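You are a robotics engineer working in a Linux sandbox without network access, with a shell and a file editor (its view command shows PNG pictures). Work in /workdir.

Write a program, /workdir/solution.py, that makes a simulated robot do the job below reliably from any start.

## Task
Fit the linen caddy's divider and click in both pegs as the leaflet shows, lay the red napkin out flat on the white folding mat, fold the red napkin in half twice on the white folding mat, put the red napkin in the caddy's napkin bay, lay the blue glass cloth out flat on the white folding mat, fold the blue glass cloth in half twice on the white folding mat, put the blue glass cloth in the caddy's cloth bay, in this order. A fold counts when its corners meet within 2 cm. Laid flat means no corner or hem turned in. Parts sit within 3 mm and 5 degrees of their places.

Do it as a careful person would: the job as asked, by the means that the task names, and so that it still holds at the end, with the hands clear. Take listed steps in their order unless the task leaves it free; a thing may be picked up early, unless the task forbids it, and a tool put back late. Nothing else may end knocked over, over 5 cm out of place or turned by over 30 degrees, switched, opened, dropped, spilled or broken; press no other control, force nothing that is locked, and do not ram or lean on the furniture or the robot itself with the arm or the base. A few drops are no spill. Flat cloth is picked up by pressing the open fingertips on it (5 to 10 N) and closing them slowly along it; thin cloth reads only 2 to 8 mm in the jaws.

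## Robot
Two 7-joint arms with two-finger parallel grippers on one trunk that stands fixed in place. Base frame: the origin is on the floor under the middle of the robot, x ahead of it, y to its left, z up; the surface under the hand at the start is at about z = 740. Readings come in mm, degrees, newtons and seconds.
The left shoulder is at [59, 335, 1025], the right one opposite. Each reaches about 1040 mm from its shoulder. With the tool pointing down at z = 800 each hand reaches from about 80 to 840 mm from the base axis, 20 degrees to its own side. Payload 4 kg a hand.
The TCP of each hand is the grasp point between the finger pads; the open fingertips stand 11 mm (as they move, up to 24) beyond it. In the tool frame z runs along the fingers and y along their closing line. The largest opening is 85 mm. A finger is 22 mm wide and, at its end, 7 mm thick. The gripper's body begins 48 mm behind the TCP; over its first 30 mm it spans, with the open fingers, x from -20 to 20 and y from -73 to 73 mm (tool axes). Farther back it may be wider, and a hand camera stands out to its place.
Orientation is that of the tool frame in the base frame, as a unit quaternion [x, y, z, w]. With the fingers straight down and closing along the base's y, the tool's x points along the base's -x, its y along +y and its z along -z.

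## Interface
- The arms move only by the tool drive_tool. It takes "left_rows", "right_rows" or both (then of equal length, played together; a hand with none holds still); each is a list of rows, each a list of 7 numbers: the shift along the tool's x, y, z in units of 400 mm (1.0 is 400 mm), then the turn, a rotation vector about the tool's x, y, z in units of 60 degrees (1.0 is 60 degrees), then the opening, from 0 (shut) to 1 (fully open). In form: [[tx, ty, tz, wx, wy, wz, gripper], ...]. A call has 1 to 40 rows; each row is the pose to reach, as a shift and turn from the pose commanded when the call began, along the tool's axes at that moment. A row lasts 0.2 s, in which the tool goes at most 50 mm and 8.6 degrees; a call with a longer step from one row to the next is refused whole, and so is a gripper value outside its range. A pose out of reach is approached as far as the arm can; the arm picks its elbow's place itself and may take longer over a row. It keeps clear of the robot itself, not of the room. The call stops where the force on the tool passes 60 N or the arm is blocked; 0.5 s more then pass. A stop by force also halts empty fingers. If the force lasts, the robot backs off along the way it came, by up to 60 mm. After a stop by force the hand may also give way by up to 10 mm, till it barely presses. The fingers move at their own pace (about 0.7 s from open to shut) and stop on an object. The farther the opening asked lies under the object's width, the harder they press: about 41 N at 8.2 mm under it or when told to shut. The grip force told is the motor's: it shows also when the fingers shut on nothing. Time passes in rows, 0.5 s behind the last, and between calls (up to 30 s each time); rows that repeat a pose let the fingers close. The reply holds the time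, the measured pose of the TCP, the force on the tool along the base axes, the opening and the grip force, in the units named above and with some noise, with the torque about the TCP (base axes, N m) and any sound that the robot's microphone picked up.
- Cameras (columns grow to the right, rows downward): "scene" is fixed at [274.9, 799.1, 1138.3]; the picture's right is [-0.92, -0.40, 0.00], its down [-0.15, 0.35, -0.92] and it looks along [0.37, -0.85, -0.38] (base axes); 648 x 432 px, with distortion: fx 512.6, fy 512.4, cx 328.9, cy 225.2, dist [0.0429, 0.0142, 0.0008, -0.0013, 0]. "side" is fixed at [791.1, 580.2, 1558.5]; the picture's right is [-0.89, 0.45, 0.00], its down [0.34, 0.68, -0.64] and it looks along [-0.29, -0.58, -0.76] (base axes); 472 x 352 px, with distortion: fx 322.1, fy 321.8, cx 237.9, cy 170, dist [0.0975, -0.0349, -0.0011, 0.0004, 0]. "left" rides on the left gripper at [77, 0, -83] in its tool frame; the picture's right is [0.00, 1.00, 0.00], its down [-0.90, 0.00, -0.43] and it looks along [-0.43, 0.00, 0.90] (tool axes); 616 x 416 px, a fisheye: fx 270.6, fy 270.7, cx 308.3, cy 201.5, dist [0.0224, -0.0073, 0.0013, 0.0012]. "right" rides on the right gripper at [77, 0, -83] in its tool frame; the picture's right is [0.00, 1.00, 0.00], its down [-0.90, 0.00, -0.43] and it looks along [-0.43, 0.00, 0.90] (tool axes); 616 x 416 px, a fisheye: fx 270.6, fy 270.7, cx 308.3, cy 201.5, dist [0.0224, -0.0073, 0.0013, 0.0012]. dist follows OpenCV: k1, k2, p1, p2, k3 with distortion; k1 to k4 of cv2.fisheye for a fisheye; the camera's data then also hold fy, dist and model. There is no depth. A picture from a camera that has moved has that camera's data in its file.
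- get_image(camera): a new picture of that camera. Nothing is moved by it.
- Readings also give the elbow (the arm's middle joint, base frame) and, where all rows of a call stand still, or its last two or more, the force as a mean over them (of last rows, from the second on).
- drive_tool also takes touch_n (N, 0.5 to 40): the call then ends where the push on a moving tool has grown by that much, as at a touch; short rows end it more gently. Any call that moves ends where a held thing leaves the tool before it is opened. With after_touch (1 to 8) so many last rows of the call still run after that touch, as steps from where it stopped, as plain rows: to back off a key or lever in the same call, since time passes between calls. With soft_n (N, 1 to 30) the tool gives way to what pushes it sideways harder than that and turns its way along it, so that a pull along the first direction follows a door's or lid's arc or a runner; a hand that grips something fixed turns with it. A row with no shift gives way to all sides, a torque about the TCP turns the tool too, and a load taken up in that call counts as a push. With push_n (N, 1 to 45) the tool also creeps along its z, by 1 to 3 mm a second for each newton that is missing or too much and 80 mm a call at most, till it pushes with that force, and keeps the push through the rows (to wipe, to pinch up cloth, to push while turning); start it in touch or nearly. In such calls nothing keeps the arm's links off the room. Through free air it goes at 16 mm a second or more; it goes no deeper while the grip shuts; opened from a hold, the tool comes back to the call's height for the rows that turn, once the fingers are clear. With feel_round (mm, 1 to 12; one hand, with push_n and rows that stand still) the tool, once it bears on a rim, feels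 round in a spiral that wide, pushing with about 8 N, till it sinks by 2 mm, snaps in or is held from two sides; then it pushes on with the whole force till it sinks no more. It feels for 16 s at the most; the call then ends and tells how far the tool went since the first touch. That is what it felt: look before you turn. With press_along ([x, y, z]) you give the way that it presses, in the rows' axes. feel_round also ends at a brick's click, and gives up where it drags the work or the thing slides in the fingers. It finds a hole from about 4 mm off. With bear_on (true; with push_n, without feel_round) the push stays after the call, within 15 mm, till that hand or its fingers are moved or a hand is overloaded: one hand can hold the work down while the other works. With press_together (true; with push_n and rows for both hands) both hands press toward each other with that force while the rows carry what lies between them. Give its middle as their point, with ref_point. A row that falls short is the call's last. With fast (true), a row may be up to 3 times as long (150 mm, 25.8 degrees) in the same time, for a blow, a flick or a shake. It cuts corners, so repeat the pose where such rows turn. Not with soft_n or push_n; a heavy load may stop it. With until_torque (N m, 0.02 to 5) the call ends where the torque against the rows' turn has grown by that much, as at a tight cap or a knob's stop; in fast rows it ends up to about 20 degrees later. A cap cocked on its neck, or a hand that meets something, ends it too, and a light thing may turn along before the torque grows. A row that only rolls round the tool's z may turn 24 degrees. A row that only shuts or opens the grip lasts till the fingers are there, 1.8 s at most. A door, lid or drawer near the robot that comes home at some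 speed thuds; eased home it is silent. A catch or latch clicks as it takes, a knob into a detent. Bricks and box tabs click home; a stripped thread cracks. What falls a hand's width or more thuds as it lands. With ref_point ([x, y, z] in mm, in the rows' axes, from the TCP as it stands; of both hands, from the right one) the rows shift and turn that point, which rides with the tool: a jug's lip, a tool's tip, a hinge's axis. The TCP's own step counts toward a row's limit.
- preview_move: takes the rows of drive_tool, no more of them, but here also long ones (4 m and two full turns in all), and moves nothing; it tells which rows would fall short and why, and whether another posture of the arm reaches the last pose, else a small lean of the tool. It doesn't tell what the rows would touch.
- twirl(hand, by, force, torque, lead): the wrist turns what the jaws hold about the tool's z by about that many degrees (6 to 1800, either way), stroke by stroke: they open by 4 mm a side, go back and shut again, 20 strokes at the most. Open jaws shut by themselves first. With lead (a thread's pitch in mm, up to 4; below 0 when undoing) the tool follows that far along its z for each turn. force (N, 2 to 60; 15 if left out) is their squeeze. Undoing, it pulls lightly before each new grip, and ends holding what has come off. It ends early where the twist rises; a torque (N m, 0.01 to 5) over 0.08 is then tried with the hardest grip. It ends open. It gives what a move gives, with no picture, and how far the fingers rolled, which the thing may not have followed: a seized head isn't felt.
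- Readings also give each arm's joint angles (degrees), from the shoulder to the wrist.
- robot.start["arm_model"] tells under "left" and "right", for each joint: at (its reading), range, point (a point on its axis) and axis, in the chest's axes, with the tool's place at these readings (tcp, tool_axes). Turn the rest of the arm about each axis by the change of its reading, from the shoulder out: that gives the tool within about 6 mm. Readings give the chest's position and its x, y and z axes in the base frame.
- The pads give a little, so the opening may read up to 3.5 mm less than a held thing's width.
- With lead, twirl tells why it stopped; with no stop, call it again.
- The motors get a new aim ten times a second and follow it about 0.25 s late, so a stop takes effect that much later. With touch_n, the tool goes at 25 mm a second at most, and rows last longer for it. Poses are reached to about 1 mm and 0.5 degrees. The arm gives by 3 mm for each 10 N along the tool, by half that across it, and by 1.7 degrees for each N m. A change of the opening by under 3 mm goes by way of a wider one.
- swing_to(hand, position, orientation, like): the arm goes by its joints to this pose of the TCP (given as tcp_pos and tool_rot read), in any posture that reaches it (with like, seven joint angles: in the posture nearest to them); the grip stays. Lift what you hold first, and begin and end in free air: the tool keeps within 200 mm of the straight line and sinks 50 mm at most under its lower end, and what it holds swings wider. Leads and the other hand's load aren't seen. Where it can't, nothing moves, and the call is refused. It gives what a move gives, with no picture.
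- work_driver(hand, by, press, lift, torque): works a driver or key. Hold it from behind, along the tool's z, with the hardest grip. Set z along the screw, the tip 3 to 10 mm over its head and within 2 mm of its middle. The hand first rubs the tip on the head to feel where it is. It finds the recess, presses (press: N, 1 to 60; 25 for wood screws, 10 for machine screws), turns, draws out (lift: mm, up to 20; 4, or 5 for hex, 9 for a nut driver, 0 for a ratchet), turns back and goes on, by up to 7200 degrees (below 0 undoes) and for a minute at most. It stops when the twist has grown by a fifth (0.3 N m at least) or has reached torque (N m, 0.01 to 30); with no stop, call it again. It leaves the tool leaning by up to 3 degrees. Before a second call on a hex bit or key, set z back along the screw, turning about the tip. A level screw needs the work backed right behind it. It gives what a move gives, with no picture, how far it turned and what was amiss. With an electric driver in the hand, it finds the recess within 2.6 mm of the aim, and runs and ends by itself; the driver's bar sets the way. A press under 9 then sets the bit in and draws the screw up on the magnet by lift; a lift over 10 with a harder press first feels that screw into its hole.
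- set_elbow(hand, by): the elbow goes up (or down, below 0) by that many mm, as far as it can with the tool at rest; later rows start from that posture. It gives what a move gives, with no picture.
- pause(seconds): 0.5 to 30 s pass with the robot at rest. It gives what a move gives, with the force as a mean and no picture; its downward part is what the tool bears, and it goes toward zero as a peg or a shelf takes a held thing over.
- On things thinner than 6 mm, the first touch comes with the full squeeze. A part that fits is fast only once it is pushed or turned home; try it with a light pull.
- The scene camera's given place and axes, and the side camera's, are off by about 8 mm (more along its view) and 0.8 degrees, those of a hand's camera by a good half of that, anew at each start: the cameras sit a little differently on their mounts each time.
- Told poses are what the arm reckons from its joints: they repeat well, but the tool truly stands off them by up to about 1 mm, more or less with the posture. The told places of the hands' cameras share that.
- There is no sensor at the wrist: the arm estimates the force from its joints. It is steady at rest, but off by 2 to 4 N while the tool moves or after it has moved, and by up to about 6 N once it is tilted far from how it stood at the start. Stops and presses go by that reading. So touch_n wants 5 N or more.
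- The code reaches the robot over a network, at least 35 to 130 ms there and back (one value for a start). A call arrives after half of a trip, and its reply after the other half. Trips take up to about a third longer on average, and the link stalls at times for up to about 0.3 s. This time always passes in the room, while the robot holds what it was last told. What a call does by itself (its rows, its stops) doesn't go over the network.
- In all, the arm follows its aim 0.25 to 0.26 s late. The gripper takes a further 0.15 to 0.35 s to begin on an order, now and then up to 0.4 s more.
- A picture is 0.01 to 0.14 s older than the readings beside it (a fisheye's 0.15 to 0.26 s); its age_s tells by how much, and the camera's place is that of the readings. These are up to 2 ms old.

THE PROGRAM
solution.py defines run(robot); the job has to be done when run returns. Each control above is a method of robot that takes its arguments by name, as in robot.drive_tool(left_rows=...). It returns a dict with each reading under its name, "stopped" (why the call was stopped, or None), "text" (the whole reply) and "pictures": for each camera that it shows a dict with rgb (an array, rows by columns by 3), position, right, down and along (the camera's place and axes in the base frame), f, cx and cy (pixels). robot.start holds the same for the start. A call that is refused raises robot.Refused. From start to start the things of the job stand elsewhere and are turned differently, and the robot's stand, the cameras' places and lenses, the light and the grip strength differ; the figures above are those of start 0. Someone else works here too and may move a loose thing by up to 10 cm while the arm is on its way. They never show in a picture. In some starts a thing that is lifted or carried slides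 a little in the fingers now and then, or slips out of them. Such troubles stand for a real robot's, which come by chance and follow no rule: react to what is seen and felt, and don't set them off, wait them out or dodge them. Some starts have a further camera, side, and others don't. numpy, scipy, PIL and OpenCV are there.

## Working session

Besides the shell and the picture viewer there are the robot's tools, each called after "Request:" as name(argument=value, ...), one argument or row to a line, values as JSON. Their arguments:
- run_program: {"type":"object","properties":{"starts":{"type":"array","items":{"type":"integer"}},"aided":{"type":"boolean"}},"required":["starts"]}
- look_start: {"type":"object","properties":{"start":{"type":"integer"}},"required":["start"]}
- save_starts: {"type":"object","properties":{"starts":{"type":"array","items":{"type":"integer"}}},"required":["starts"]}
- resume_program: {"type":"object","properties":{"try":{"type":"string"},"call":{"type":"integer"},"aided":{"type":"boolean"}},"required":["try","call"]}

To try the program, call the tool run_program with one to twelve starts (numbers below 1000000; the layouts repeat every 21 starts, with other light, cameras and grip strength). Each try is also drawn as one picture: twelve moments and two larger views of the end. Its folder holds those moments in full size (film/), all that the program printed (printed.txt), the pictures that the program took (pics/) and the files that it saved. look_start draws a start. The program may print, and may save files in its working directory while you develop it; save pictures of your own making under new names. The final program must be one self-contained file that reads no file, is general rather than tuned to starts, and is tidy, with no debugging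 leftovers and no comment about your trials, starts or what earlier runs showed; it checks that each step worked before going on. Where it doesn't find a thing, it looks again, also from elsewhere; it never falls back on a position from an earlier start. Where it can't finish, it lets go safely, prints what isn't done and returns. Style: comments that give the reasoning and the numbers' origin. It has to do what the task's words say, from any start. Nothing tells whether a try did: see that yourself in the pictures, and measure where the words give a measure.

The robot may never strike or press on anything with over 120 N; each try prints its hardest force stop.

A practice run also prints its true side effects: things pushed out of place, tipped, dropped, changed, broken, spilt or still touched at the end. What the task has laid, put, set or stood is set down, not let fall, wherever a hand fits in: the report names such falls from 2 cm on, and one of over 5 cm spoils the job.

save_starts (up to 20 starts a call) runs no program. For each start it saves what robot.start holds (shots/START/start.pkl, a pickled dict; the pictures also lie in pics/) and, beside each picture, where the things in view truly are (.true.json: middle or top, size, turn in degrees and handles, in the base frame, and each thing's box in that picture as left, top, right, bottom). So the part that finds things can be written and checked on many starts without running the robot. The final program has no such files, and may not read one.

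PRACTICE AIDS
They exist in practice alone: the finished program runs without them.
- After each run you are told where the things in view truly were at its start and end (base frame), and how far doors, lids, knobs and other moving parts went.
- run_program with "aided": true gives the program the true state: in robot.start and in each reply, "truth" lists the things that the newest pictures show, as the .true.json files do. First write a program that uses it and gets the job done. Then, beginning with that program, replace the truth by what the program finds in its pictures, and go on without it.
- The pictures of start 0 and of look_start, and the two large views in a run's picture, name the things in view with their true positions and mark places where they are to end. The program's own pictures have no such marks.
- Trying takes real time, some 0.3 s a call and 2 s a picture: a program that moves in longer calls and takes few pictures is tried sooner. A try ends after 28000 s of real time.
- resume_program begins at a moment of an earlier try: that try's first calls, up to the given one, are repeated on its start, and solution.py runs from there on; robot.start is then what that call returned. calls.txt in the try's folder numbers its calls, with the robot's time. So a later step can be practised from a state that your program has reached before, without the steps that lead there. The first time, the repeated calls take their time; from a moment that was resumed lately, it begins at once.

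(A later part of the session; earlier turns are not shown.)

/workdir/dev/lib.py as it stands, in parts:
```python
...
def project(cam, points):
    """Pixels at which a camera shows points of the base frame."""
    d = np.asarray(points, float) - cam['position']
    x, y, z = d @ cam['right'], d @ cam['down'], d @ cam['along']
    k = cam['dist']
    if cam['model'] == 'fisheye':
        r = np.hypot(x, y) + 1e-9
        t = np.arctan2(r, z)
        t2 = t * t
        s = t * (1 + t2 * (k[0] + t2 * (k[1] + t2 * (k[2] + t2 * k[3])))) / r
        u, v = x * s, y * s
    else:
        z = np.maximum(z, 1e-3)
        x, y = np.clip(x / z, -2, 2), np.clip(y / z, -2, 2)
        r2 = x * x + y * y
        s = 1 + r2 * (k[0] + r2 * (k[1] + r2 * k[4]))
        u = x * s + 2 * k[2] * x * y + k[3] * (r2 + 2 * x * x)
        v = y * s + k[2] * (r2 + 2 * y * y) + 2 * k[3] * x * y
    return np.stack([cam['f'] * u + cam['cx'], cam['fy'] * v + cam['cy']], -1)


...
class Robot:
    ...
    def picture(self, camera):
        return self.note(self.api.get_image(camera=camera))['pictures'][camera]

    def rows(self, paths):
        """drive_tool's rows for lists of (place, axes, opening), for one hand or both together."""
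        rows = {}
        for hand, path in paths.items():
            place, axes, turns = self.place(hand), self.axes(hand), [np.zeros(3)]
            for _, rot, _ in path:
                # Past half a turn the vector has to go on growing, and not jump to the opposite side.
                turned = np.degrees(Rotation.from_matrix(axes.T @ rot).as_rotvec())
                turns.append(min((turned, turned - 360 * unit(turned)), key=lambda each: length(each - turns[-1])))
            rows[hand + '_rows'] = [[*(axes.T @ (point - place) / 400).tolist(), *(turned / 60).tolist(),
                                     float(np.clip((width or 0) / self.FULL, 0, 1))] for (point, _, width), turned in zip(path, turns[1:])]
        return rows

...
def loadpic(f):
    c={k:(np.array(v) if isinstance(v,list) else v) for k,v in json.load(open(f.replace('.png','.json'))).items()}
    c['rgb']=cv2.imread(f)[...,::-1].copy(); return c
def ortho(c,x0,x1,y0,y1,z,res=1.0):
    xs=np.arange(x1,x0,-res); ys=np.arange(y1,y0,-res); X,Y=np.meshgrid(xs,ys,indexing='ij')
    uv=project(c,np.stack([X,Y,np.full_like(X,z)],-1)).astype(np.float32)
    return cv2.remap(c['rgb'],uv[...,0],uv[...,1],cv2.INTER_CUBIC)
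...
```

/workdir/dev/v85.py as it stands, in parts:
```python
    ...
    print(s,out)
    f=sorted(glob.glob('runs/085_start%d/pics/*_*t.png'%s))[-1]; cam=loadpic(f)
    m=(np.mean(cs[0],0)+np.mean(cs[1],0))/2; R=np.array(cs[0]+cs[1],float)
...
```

View /workdir/view/a.png

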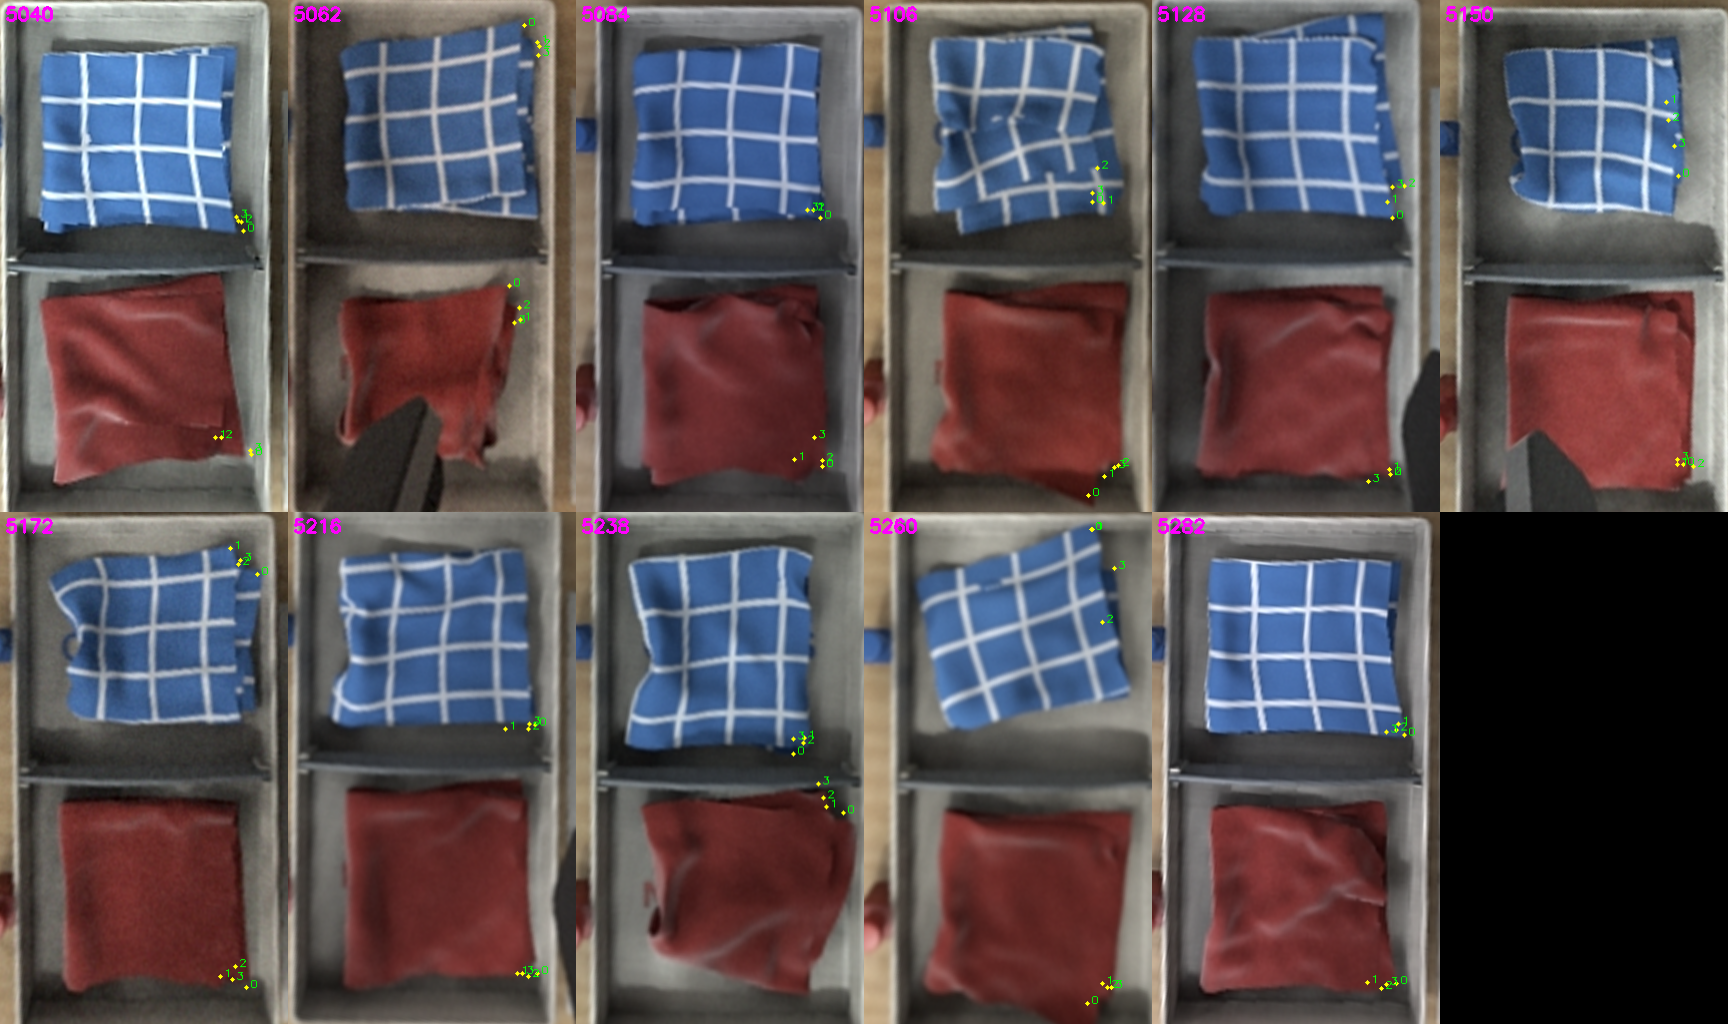

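View /workdir/view/b.png

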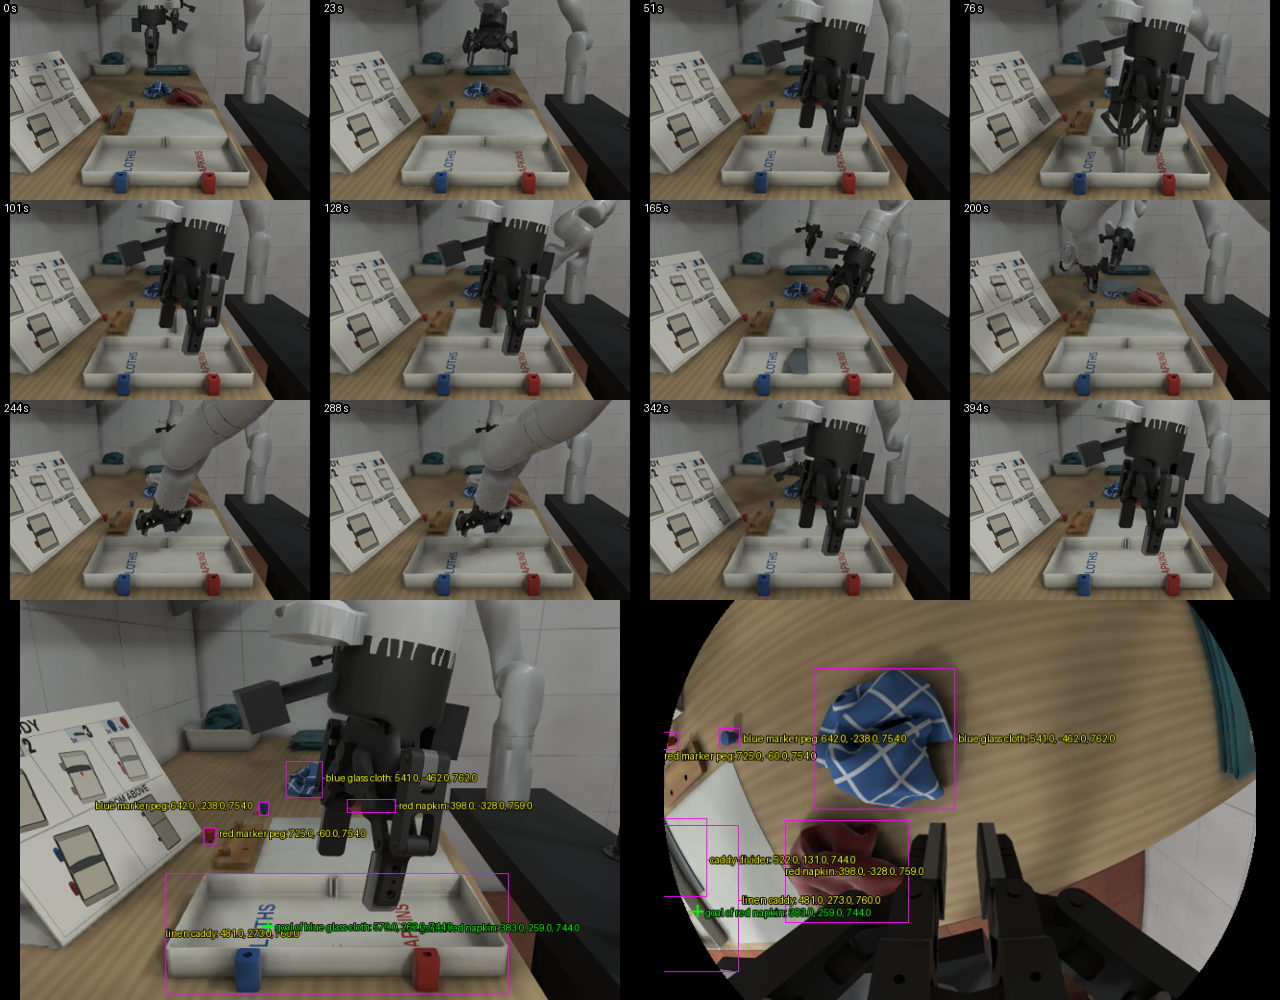

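```bash
cd /workdir; cat > dev/v86.py <<'EOF'
import sys,glob,json,re; sys.path.insert(0,'dev')
import lib; from lib import *
print=lib._print
def views(s):
    out=[]
    for f in sorted(glob.glob('runs/085_start%d/pics/*_*t.png'%s)):
        c=json.load(open(f.replace('.png','.json')))
        p,a=np.array(c['position']),np.array(c['along'])
        if 1120<p[2]<1260: out.append((f,p+a*(744-p[2])/a[2]))
    return out
rows=[]
for s in (5150,5260,5106):
    v=views(s)[-14:]; tiles=[]
    for f,t in v:
        cam=loadpic(f); im=ortho(cam,t[0]-200,t[0]+200,t[1]-200,t[1]+200,744,400/250)[...,::-1].copy()
        cv2.putText(im,f.split('/')[-1][:5],(5,20),0,0.6,(255,0,255),2); tiles.append(im[:250,:250])
    rows+=[np.hstack(tiles[:7]),np.hstack(tiles[7:])]
cv2.imwrite('view/a.png',np.vstack(rows))
EOF
python3 dev/v86.py; sed -n 1,58p src/79_parts.py | grep -v "#DEV"; cat runs/085_start5194/calls.txt | tr '\n' ';' | sed 's/drive_tool/d/g; s/get_image/I/g; s/ s / /g' | cut -c1-2200
```

```text
# ---------------------------------------------------------------- loose parts

HANDOVER = np.array([540.0, 0, 900])
PEG_OPENING = 38.0  # 8 mm to spare on each side of a cap


def set_down(bench):
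    """After a setback: put a part that is still held down on the mat, and lift the hands clear.

    Returns where the part is likely to be."""
    bot = bench.bot
    around = min((bot.tips(h) for h in HANDS), key=lambda tips: tips[2])
    for hand in sorted(HANDS, key=lambda h: (bot.holding(h), -bot.opening(h))):
        if bot.holding(hand) and not all(bot.holding(h) for h in HANDS):
            bench.alone(hand)
            place, axes = bot.arm[hand].easy(bench.on_mat(0, 0, MAT_TOP + 60), yaw_and_lean(bot.axes(hand))[0], TIP)
            bot.travel({hand: (place, axes, None)})
            bot.move(hand, place - 60 * UP, step=6, touch_n=8)
            around = bot.tips(hand)
        if bot.place(hand)[2] < 880 or bot.holding(hand):
            place, axes, opening = bot.place(hand), bot.axes(hand), min(bot.opening(hand) + 14, bot.FULL)
            bot.drive({hand: [(place - back * axes[:, 2], axes, opening) for back in (0, 0, 0, 30, 60)]})
    return around


def rake(bench, point):
    """Slide a part that the fingers can't get round away from the walls beside it."""
    paths = point + np.array([heading(a) for a in range(0, 360, 20)])[:, None] * np.arange(6, 55, 8)[:, None]
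    room = clearance(paths + TIP * UP, tool(0), 0, bench.obstacles())
    path = paths[np.argmax(np.minimum(room, 25).sum(1))]
    nudge(bench, [(path[0], path[-1] - path[0])], unit(path[-1] - path[0]), 6)


def press_home(bench, hand, top, force):
    """Press on a part's top with the shut fingertips. Returns by how much it then stands higher than told."""
    bot = bench.bot
    axes = bot.arm[hand].easy(top, yaw_and_lean(bot.axes(hand))[0], TIP)[1]
    place = touching(top, axes)
    bot.go({hand: [(bot.place(hand) + 35 * UP, None, None), (place + 28 * UP, axes, 0), (place + 16 * UP, axes, 0)]}, rest=2)
    bot.move(hand, place - 8 * UP, step=4, touch_n=force)
    excess = (bot.place(hand) - place)[2]
    bot.move(hand, place + 40 * UP)
    return excess


# ---------------------------------------------------------------- divider

def arch_grip(middle, plate, lean):
    """The hand's pose on the divider's arch. The fingers reach 20 mm down, to 5 mm over its middle."""
    axes = plate @ tool(0, lean)
    return middle + 5 * plate[:, 2] - TIP * axes[:, 2], axes


def in_slot(caddy, rise=0, shift=0, tilt=0):
    """The divider's middle and axes over its seat. A tilt turns it about the bottom corner that comes lowest."""
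1 9.4 swing_to;2 16.7 swing_to;3 19.1 d;4 22.5 d;5 22.6 I;6 22.8 I;7 28.4 d;8 28.5 I;9 28.7 I;10 32.0 d;11 32.2 I;12 32.3 I;13 41.6 d;14 46.1 d;15 46.2 I;16 51.1 d;17 55.6 d;18 55.8 I;19 61.9 d;20 62.0 I;21 65.0 d;22 66.4 d;23 69.8 d;24 70.0 I;25 72.7 d;26 76.4 d;27 88.8 d;28 92.3 d;29 94.7 d;30 96.8 d;31 101.0 d;32 104.5 d;33 104.6 I;34 109.3 d;35 113.8 d;36 113.9 I;37 117.9 d;38 118.0 I;39 122.9 d;40 123.1 I;41 128.1 d;42 128.3 I;43 134.2 d;44 134.3 I;45 137.4 d;46 138.8 d;47 142.5 d;48 142.6 I;49 145.5 d;50 149.6 d;51 151.1 d;52 153.0 d;53 154.8 d;54 155.7 d;55 161.0 d;56 164.8 d;57 165.0 I;58 169.5 d;59 169.7 I;60 176.2 d;61 176.4 I;62 181.3 d;63 181.4 I;64 186.6 d;65 188.0 d;66 190.1 d;67 191.6 d;68 195.8 d;69 199.9 d;70 203.2 d;71 205.3 d;72 209.6 d;73 213.0 d;74 214.3 d;75 219.3 d;76 222.8 d;77 223.0 I;78 228.4 d;79 228.6 I;80 232.6 d;81 232.7 I;82 238.9 d;83 239.0 I;84 244.2 d;85 244.3 I;86 249.0 d;87 253.7 d;88 255.1 d;89 257.2 d;90 261.2 d;91 264.7 d;92 264.8 I;93 271.8 d;94 272.0 I;95 275.8 d;96 275.9 I;97 282.3 d;98 282.4 I;99 287.5 d;100 287.7 I;101 292.5 d;102 297.2 d;103 298.6 d;104 300.6 d;105 304.8 d;106 308.3 d;107 308.5 I;108 313.2 d;109 313.3 I;110 316.9 d;111 317.1 I;112 323.2 d;113 323.4 I;114 328.8 d;115 329.0 I;116 333.7 d;117 338.3 d;118 339.8 d;119 341.8 d;120 346.1 d;121 349.5 d;122 349.7 I;123 354.4 d;124 354.6 I;125 358.1 d;126 358.3 I;127 364.7 d;128 364.9 I;129 369.9 d;130 370.1 I;131 374.7 d;132 379.5 d;133 380.9 d;134 383.0 d;135 387.1 d;136 390.6 d;137 390.7 I;138 394.0 d;
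```

View /workdir/view/a.png

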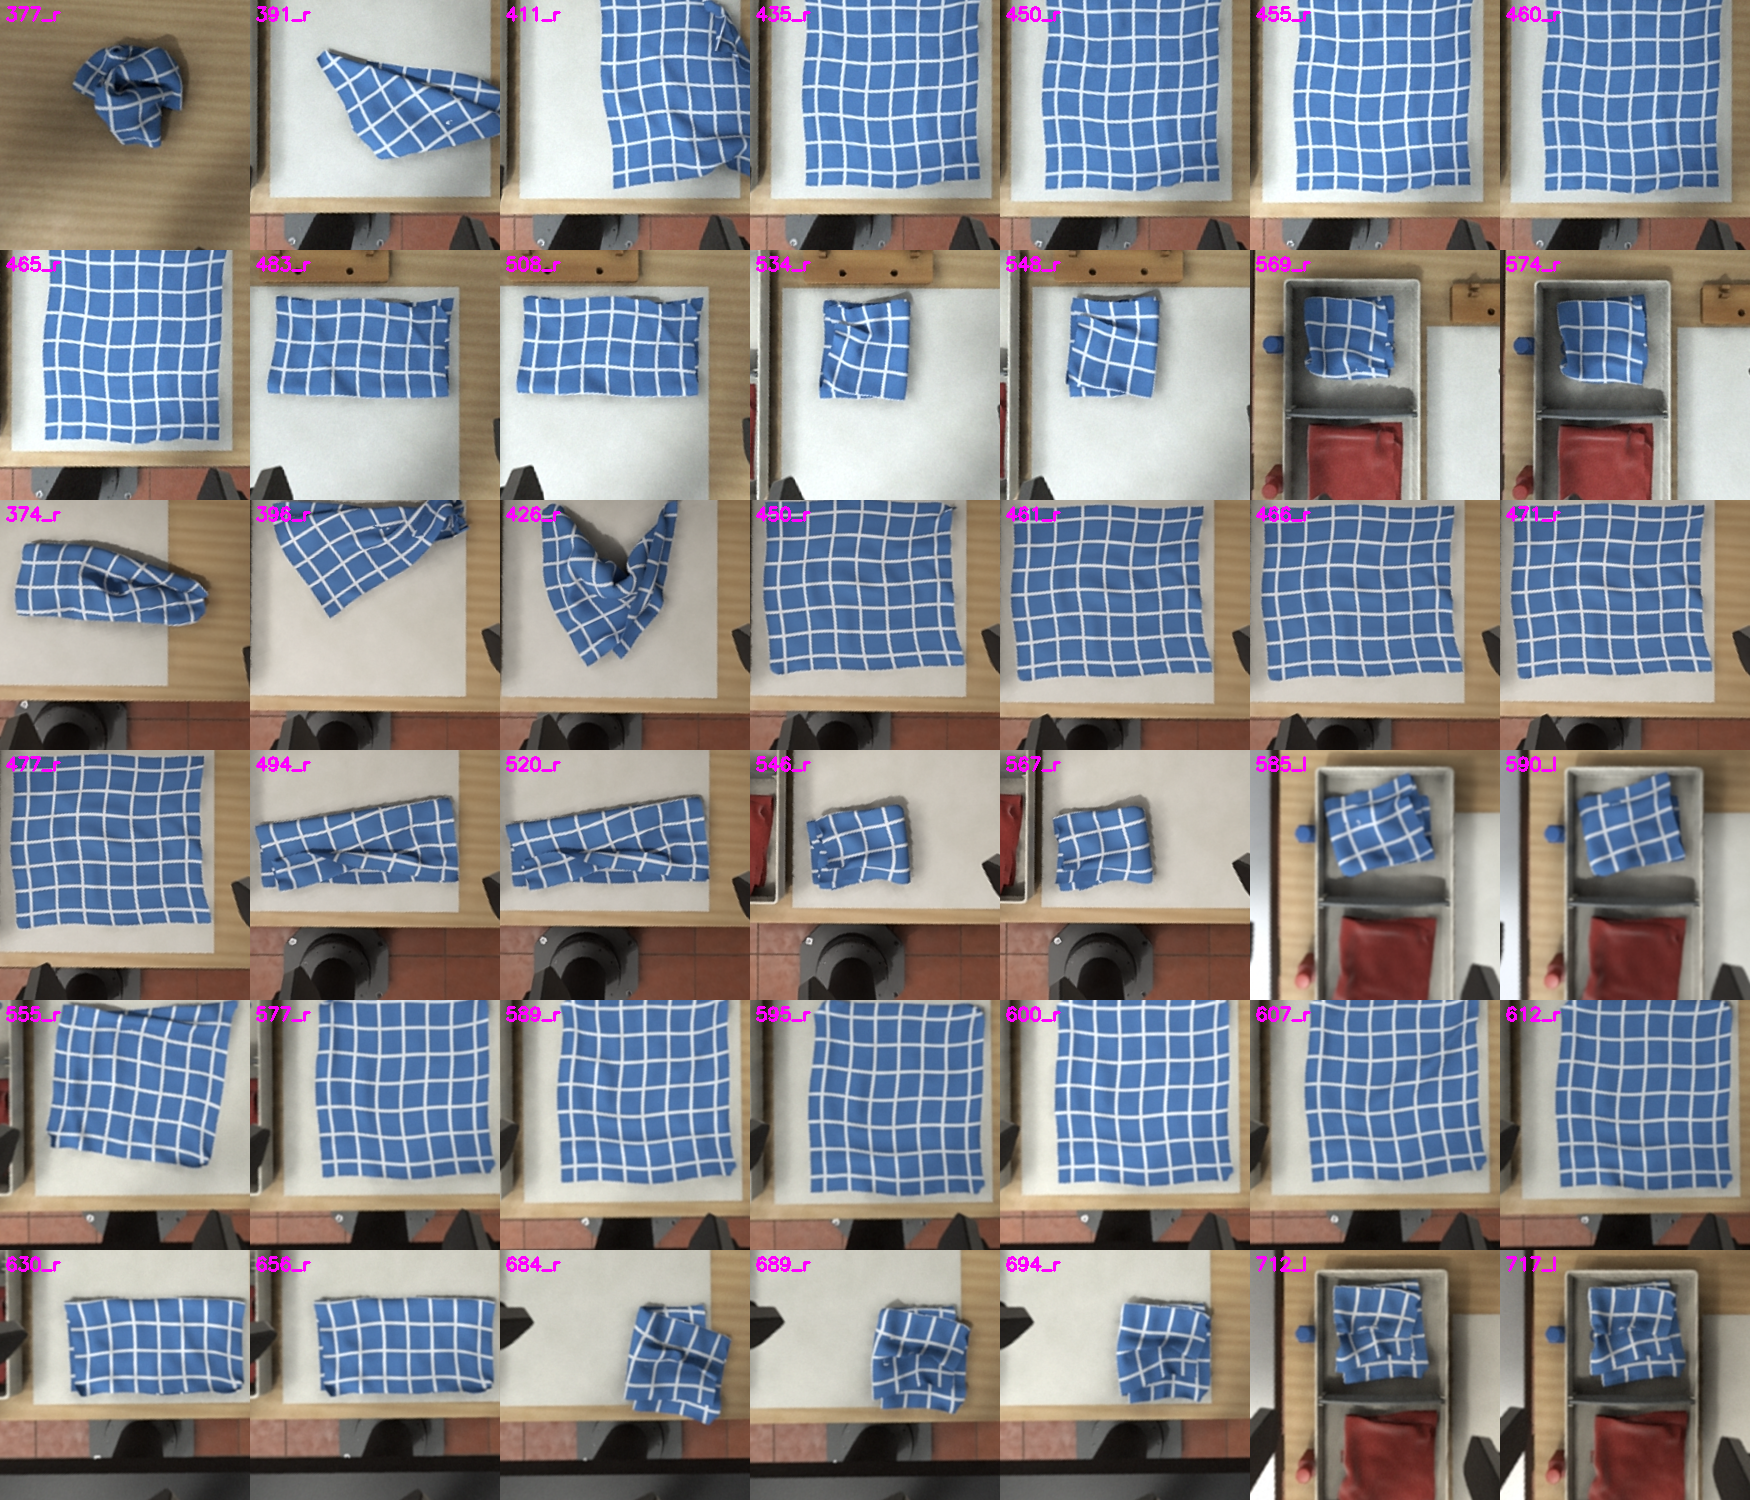

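```bash
cd /workdir; sed -n '/^class Eyes/,$p' src/30_eyes.py | grep -v "#DEV" | head -70; sed -n 1,80p src/70_outline.py | grep -v "#DEV"; cat dev/f20.py | head -30; grep -v "#DEV" src/50_bench.py | sed -n 1,96p
```

```text
class Eyes:
    """The hand cameras, corrected for how they sit on their mounts and for their colour casts."""

    def __init__(self, bot):
        self.bot = bot
        self.error = {h: np.zeros(6) for h in HANDS}
        self.tint = {h: np.ones(3, np.float32) for h in HANDS}
        self.album = {h: [self.noted(h, bot.state['pictures'][h])] if h in bot.state['pictures'] else [] for h in HANDS}

    def noted(self, hand, cam):
        cam = {key: np.array(value) if isinstance(value, list) else value for key, value in cam.items()}
        return dict(cam, hand=hand, gripper=(self.bot.place(hand), self.bot.axes(hand), self.bot.opening(hand)))

    def masked(self, cam):
        return dict(cam, free=free_pixels(remounted(cam, self.error[cam['hand']]), *cam['gripper']))

    def corrected(self, cam):
        return shaded(remounted(self.masked(cam), self.error[cam['hand']]), self.tint[cam['hand']])

    def learn_mount(self, hand, centre):
        self.error[hand] = mount_error([self.masked(cam) for cam in self.album[hand]], centre)

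    def learn_tint(self, hand, mat):
        """The mat is white, so its colour in the pictures is the camera's cast."""
        points = mat + grid(np.arange(-120, 121, 12), np.arange(-120, 121, 12), 0)
        colours = []
        for cam in map(self.corrected, self.album[hand]):
            columns, rows = project(cam, points[shown(cam, 'white', points) > 0.3]).astype(int).T
            colours.append(cam['rgb'][rows, columns])
        colours = np.concatenate(colours)
        if len(colours) > 50:
            tint = np.median(colours / colours.mean(1, keepdims=True), 0)
            self.tint[hand] = tint.astype(np.float32)

    def look(self, hand, learn=None):
        """A new picture. With `learn` (the place looked at) it also serves to refine the mount."""
        cam = self.noted(hand, self.bot.picture(hand))
        if learn is not None and len(self.album[hand]) < 8:
            self.album[hand].append(cam)
            self.learn_mount(hand, learn)
        return self.corrected(cam)

    def view(self, hand, target, height, yaws=None, back=0.0, learn=False):
        """Go where the target can be seen, and look. Two rows of rest outlast the picture's age."""
        self.bot.travel({hand: self.bot.viewing(hand, target, height, yaws, back)}, rest=2)
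        return self.look(hand, target if learn else None)


# ---------------------------------------------------------------- seeing cloth

CLOTH_SIDES = {'red': np.array([290.0, 290.0]), 'blue': np.array([263.0, 303.0])}  # as they lie when laid out
TAUT_SIDES = {'red': np.array([297.0, 297.0]), 'blue': np.array([275.0, 310.0])}  # and when drawn straight

Vertex = collections.namedtuple('Vertex', 'index point inward angle')


class Outline:
    """A cloth's outline from above: points 2 mm apart, counter-clockwise."""

    def __init__(self, rim, whole):
        self.whole = whole
        flat = rim[:, :2].astype(np.float32)
        if cv2.contourArea(flat, oriented=True) < 0:
            rim = rim[::-1]
        run = np.r_[0, np.cumsum(length(np.diff(rim, axis=0, append=rim[:1])))]
        self.rim = np.stack([np.interp(np.arange(0, run[-1], 2), run[:-1], values, period=run[-1]) for values in rim.T], -1)
        self.area = cv2.contourArea(flat)
        box = cv2.boxPoints(cv2.minAreaRect(flat))
        self.box = np.insert(box if cv2.contourArea(box, oriented=True) > 0 else box[::-1], 2, rim[0, 2], axis=1).astype(float)
        self.middle = self.box.mean(0)

    def vertices(self):
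        """The convex bends of the outline, judged over 24 mm each way."""
        before, after = (np.roll(self.rim, shift, 0) - self.rim for shift in (12, -12))
        angles = np.where(np.cross(after, before)[:, 2] > 0, angle(before, after), 180)
        return [Vertex(k, self.rim[k], unit(unit(before[k]) + unit(after[k])), angles[k])
                for k in np.flatnonzero((angles == ndimage.minimum_filter1d(angles, 21, mode='wrap')) & (angles < 150))]

    def stretch(self, first, last):
        return np.roll(self.rim, -first, 0)[:(last - first) % len(self.rim) + 1]

    def waviness(self, first, last):
        """How far the outline between two of its points strays from the straight line."""
        part = self.stretch(first, last)
        return length(np.cross(part - part[0], unit(part[-1] - part[0]))).max()

    def corners(self):
        """The four corners of a flat cloth, and how far short of each it ends.

        A corner is where its two hems would meet. Hems bow by 10 mm, so each is followed only near
        the corner, yet beyond the 25 mm that a pinched tip spoils."""
        def meeting(one, other):
            lines = []
            for part in (one, other):
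                dx, dy, x, y = cv2.fitLine(part[:, :2].astype(np.float32), cv2.DIST_HUBER, 2, 0.01, 0.01).ravel()
                lines.append((dy, -dx, dx * y - dy * x))
            meet = np.cross(*lines)
            return at(meet / (meet[2] + 1e-9), self.box[0, 2])

        found = []
        for corner in self.box:
            rim = np.roll(self.rim, -int(length(self.rim - corner).argmin()), 0)
            point = meeting(rim[14:48], rim[-48:-14])
            found.append(point if length(point - corner) < 45 and angle(rim[40] - rim[14], rim[-40] - rim[-14]) < 115 else corner)
        return np.array(found), np.array([length(self.rim - corner).min() for corner in found])

    def nearest(self, point):
        return int(length(self.rim - point).argmin())


def outline_in(cam, colour, centre, allowed, z=MAT_TOP + 2):
    """The largest patch of a colour where `allowed` holds, or None if it is too small for a cloth."""
    view = TopView(cam, centre, 330, z)
    patch = ((np.nan_to_num(shown(cam, colour, view.grid)) > 0.5) & allowed(view.grid)).astype(np.uint8)
    # The glass cloth's white stripes are 6 mm wide.
    patch = cv2.morphologyEx(patch, cv2.MORPH_CLOSE, cv2.getStructuringElement(cv2.MORPH_ELLIPSE, (13, 13)))
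    patch = cv2.morphologyEx(patch, cv2.MORPH_OPEN, np.ones((3, 3)))
    rim = max(cv2.findContours(patch, cv2.RETR_EXTERNAL, cv2.CHAIN_APPROX_NONE)[0], key=cv2.contourArea, default=None)
    if rim is None or cv2.contourArea(rim) < 4000:
        return None
    columns, rows = rim[:, 0].T
    whole = ndimage.binary_erosion(view.seen, iterations=4)[rows, columns].all()
    return Outline(ndimage.gaussian_filter1d(view.points(rim[:, 0]), 1.5, axis=0, mode='wrap'), whole)


def see_cloth(bench, colour, around):
from fake import *
for s in (3,1,10,16):
  b,api=fake(s); x,y=np.eye(3)[:2]; lib.print=print
  for col,c in (('red',-59),('blue',137)):
    for w in ((-y,-x),(y,-x)):
      lib.draw_back(b,col,rect(b,c-80,c+80,205,370),w); print(s,col,(b.bot.tips('left')-b.caddy.bay(col)).round(),(b.bot.tips('right')-b.caddy.bay(col)).round())


# ---------------------------------------------------------------- the workplace

class Bench:
    """The robot, its cameras and what is known of the table."""

    def __init__(self, robot):
        self.bot = Robot(robot)
        self.eyes = Eyes(self.bot)
        self.mat = None  # the middle of its top
        self.mat_axes = None
        self.caddy = None
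        self.pegged = []  # the colours of the pegs that are in
        self.holder = []  # as obstacles
        self.overview = []

    def survey(self):
        """Look over the table from three sides with each hand: it shows the things and calibrates the cameras."""
        bot, eyes = self.bot, self.eyes
        posts = {'left': np.array([480.0, 200, 1010]), 'right': np.array([480.0, -230, 1010])}
        for hand in HANDS:
            # The arms may start wound up; a swing brings each into the elbow-up posture.
            if not bot.swing(hand, posts[hand], tool(0, 15)):
                bot.travel({hand: (posts[hand], tool(0, 15), None)})
        bot.go({h: [(None, None, 0)] for h in HANDS}, rest=3)
        bot.empty = {h: bot.opening(h) for h in HANDS}
        for yaw, lean in ((80, 40), (-80, 40), (0, 15)):
            bot.go({h: [(posts[h], tool(yaw, lean), bot.FULL)] for h in HANDS}, rest=2)
            for hand in HANDS:
                eyes.album[hand].append(eyes.noted(hand, bot.picture(hand)))
        for hand in HANDS:
            eyes.learn_mount(hand, posts[hand])
        taken = eyes.album['left'][-3:] + eyes.album['right'][-3:]
        mat = find_mat([eyes.corrected(cam) for cam in taken[1:4] + taken[5:]])
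        if mat is None:
            raise Setback('the mat is not to be seen')
        self.mat, self.mat_axes = mat[:3], turn(UP, mat[3])
        for hand in HANDS:
            eyes.learn_tint(hand, self.mat)
        self.overview = [eyes.corrected(cam) for cam in taken]
        self.caddy = find_caddy(self.overview, self.mat + [0, 200, 0], 450)
        if self.caddy is None:
            self.search_caddy()

    def alone(self, hand):
        """Park the other hand."""
        other = HANDS[hand == 'left']
        if np.linalg.norm(self.bot.place(other) - self.bot.parked(other)[0]) > 20:
            self.bot.travel({other: self.bot.parked(other)})

    def search_caddy(self, hand='left'):
        self.alone(hand)
        for along, aside in ((0, 380), (200, 380), (-120, 380), (0, 200)):
            target = self.mat + [along, aside, 0]
            found = find_caddy([self.eyes.view(hand, target, 330)], target, 350, self.pegged)
            if found:
                self.caddy = found
                return
        raise Setback("the caddy's sockets are not to be seen")

    def measure_caddy(self, hand='left'):
        """Look straight down on the sockets. Returns the picture."""
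        self.alone(hand)
        for _ in range(2):
            target = (self.caddy.socket('red') + self.caddy.socket('blue')) / 2
            cam = self.eyes.view(hand, target, 220, yaws=bearing(self.caddy.x) + np.array([90, -90]), learn=not self.bot.holding(hand))
            found = find_caddy([cam], target, 250, self.pegged)
            if found:
                self.caddy = found
                return cam
            self.search_caddy(hand)
        raise Setback("the caddy's sockets are not to be seen")

    def obstacles(self):
        return self.caddy.obstacles() + self.holder

    def obstacles_near(self, point):
        """Those that a hand at work on this point can meet.

        But for the middle of its bays the caddy counts as solid, since fingers astride a wall would pinch it."""
        bays = self.caddy.bay('red'), self.caddy.bay('blue')
        inside = any(np.abs(self.caddy.local(point) - self.caddy.local(bay))[:2].max() < BAY_HALF - 20 for bay in bays)
        solid = [(*bays, 97, CADDY_RIM)] * (not inside)
        return [each for each in self.obstacles() + solid if beside(point, *each[:3]) < 140]

    def on_mat(self, x, y, z=MAT_TOP):
        return at(self.mat + self.mat_axes @ [x, y, 0], z)

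    def floor(self, point):
        """The height of what a thing at this place lies on."""
        if np.all(np.abs(self.caddy.local(point)[:2]) < [194, 97]):
            return CADDY_FLOOR
        return MAT_TOP if np.all(np.abs((point - self.mat) @ self.mat_axes)[:2] < MAT_HALF) else TABLE
```

```bash
cd /workdir; grep -hE "^(ONCE|TWICE|STOWED)" runs/08[234]*/log.txt | head -3; grep -n "def report" -A12 dev/devhead.py; sed -n '/^def plan/,/^def facing_of/p' src/75_hands.py | grep -v "#DEV"; grep -h "   ways" runs/08[34]*/log.txt | tr '\n' ';' | sed 's/   ways//g'
```

```text
ONCE t=472 sides [132, 307, 137, 308] l(ahead 0 in 5 z 6/6) r(ahead -15 in -0 z 19/1) top 19
ONCE t=507 sides [131, 306, 129, 307] l(ahead 1 in 2 z 6/5) r(ahead -12 in 3 z 21/1) top 21
TWICE t=578 sides [156, 135, 142, 140] SPREAD xy 18 3d 21 L2-4 [[-4, -2], [-6, -1], [-12, -13]] z [1, 12, 13, 12] top 33
130:def report(bench,tag,outline):
131-    t=cloth_truth(bench); c,g=outline.corners(); out='%s t=%.0f sides %s'%(tag,bench.bot.state['time_s'],length(c-np.roll(c,1,0)).round().astype(int).tolist())
132-    if t:
133-        T=np.array(t['own_corners']); D=length((T[:,None]-T)[...,:2]); Z=(T[:,2]-742).astype(int).tolist()
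134-        if tag=='ONCE':
135-            pr=min(([(0,1),(3,2)],[(0,3),(1,2)]),key=lambda pr:sum(D[p] for p in pr)); out+=' ERR %s'%[(p,(T[p[1]]-T[p[0]]).round().astype(int).tolist()) for p in pr]
136-        else: out+=' SPREAD xy %.0f 3d %.0f %s'%(D.max(),length(T[:,None]-T).max(),(T-T.mean(0))[:,:2].round().astype(int).tolist())
137-        out+=' z %s top %d'%(Z,t['top_z']-742)
138-    if tag=='STOWED': L=bench.caddy.local(outline.rim)-bench.caddy.local(bench.caddy.bay(bench.colour)); out+=' in bay %s %s'%(L.min(0)[:2].round(),L.max(0)[:2].round())
139-    print(out); checkpoint(bench,tag)
140-P.update(short=2,first=(20,40,2.2),second=[(20,41,3.6),(22,42,3.6)],level1=5,level2=9,stow='hem',stowW=42,stowalong=22,stowdrop=4.5)
141-_L={}
142-def layers(bench,grips,way):
--
154:def report(bench,tag,outline):
155-    t=cloth_truth(bench); c,g=outline.corners(); out='%s t=%.0f sides %s'%(tag,bench.bot.state['time_s'],length(c-np.roll(c,1,0)).round().astype(int).tolist())
156-    if t and 'pairs' in _L:
157-        T=np.array(t['own_corners']); D=length((T[:,None]-T)[...,:2]); Z=(T[:,2]-742).astype(int)
158-        if tag=='ONCE':
159-            for h,(a,b,side) in sorted(_L['pairs'].items()): d=T[a]-T[b]; out+=' %s(ahead %.0f in %.0f z %d/%d)'%(h[0],d@_L['first'],-d@side,Z[a],Z[b])
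160-        elif 'stack' in _L:
161-            S=_L['stack']; out+=' SPREAD xy %.0f 3d %.0f'%(D.max(),length(T[:,None]-T).max())
162-            ax=np.array([_L['second'],_L['first']]) if tag=='TWICE' else np.eye(3)[:2]
163-            out+=' L2-4 %s z %s'%(((T[S[1:]]-T[S[0]])@ax.T).round().astype(int).tolist(),Z[S].tolist())
164-        out+=' top %d'%(t['top_z']-742)
165-    if tag=='STOWED': L=bench.caddy.local(outline.rim)-bench.caddy.local(bench.caddy.bay(bench.colour)); out+=' in bay %s %s'%(L.min(0)[:2].round(),L.max(0)[:2].round())
166-    print(out); checkpoint(bench,tag)
def plan(bench, courses, facings=None, leans=None, room=28):
    """The cheapest poses along one or two hands' courses that keep the arms apart, and their cost.

    Two courses end together. A facing is 1 for the camera left of the way and -1 for right."""
    options = [sorted((option for facing in ((1, -1) if facings is None else facings[hand])
                       for option in hand_options(bench, hand, course, facing, leans[hand] if leans else None)),
                      key=lambda option: option[0])[:20] for hand, course in courses.items()]
    opening = min(max(course[0].opening for course in courses.values()), 36)
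    for choice in sorted(itertools.product(*options), key=lambda choice: sum(cost for cost, _ in choice)):
        poses = {hand: list(option[1]) for hand, option in zip(courses, choice)}
        if len(poses) == 1 or all(bench.bot.gap(*pair, opening) > room for pair in zip(poses['left'][::-1], poses['right'][::-1])):
            return sum(cost for cost, _ in choice), poses
    return np.inf, None


def facing_of(axes, way):
 -180 -90 53.0; -180 -90 57.0; 180 -90 96.0; 180 90 73.0; 0 -90 42.0; 180 -90 96.0; 180 90 104.0; -180 -90 61.0; -180 -90 62.0; 180 -90 23.0; 180 -90 36.0; 180 -90 135.0; 180 90 137.0; 0 -90 164.0; 0 90 163.0; 180 -90 105.0; 180 90 136.0; -180 -90 17.0; -180 -90 24.0; -180 -90 58.0; -180 -90 138.0; -180 90 187.0; 180 -90 28.0; 180 -90 28.0; 180 -90 118.0; 180 90 95.0; 0 -90 153.0; 0 90 100.0; 180 -90 173.0; 180 90 84.0; -180 -90 18.0; -180 -90 26.0; -180 -90 51.0; -180 -90 46.0; 180 -90 57.0; 180 -90 71.0; 180 90 68.0; -180 -90 86.0; -180 90 84.0; 0 -90 56.0; -180 -90 96.0; -180 90 73.0; 0 -90 18.0; -180 -90 65.0; -180 -90 77.0; -180 90 71.0; 180 -90 58.0; 180 -90 54.0; 180 -90 61.0; -180 -90 104.0; -180 90 80.0; 0 -90 66.0; -180 -90 151.0; -180 90 80.0; -180 -90 31.0; -180 -90 193.0; -180 90 59.0; 180 -90 122.0; 180 90 117.0; 0 -90 239.0; 0 90 214.0; 180 -90 205.0; 180 90 106.0; -180 -90 17.0; -180 -90 inf; -180 90 70.0; -180 -90 56.0; -180 -90 51.0; -180 -90 72.0; -180 90 117.0; -180 -90 46.0; -180 -90 20.0; -180 -90 26.0;
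```

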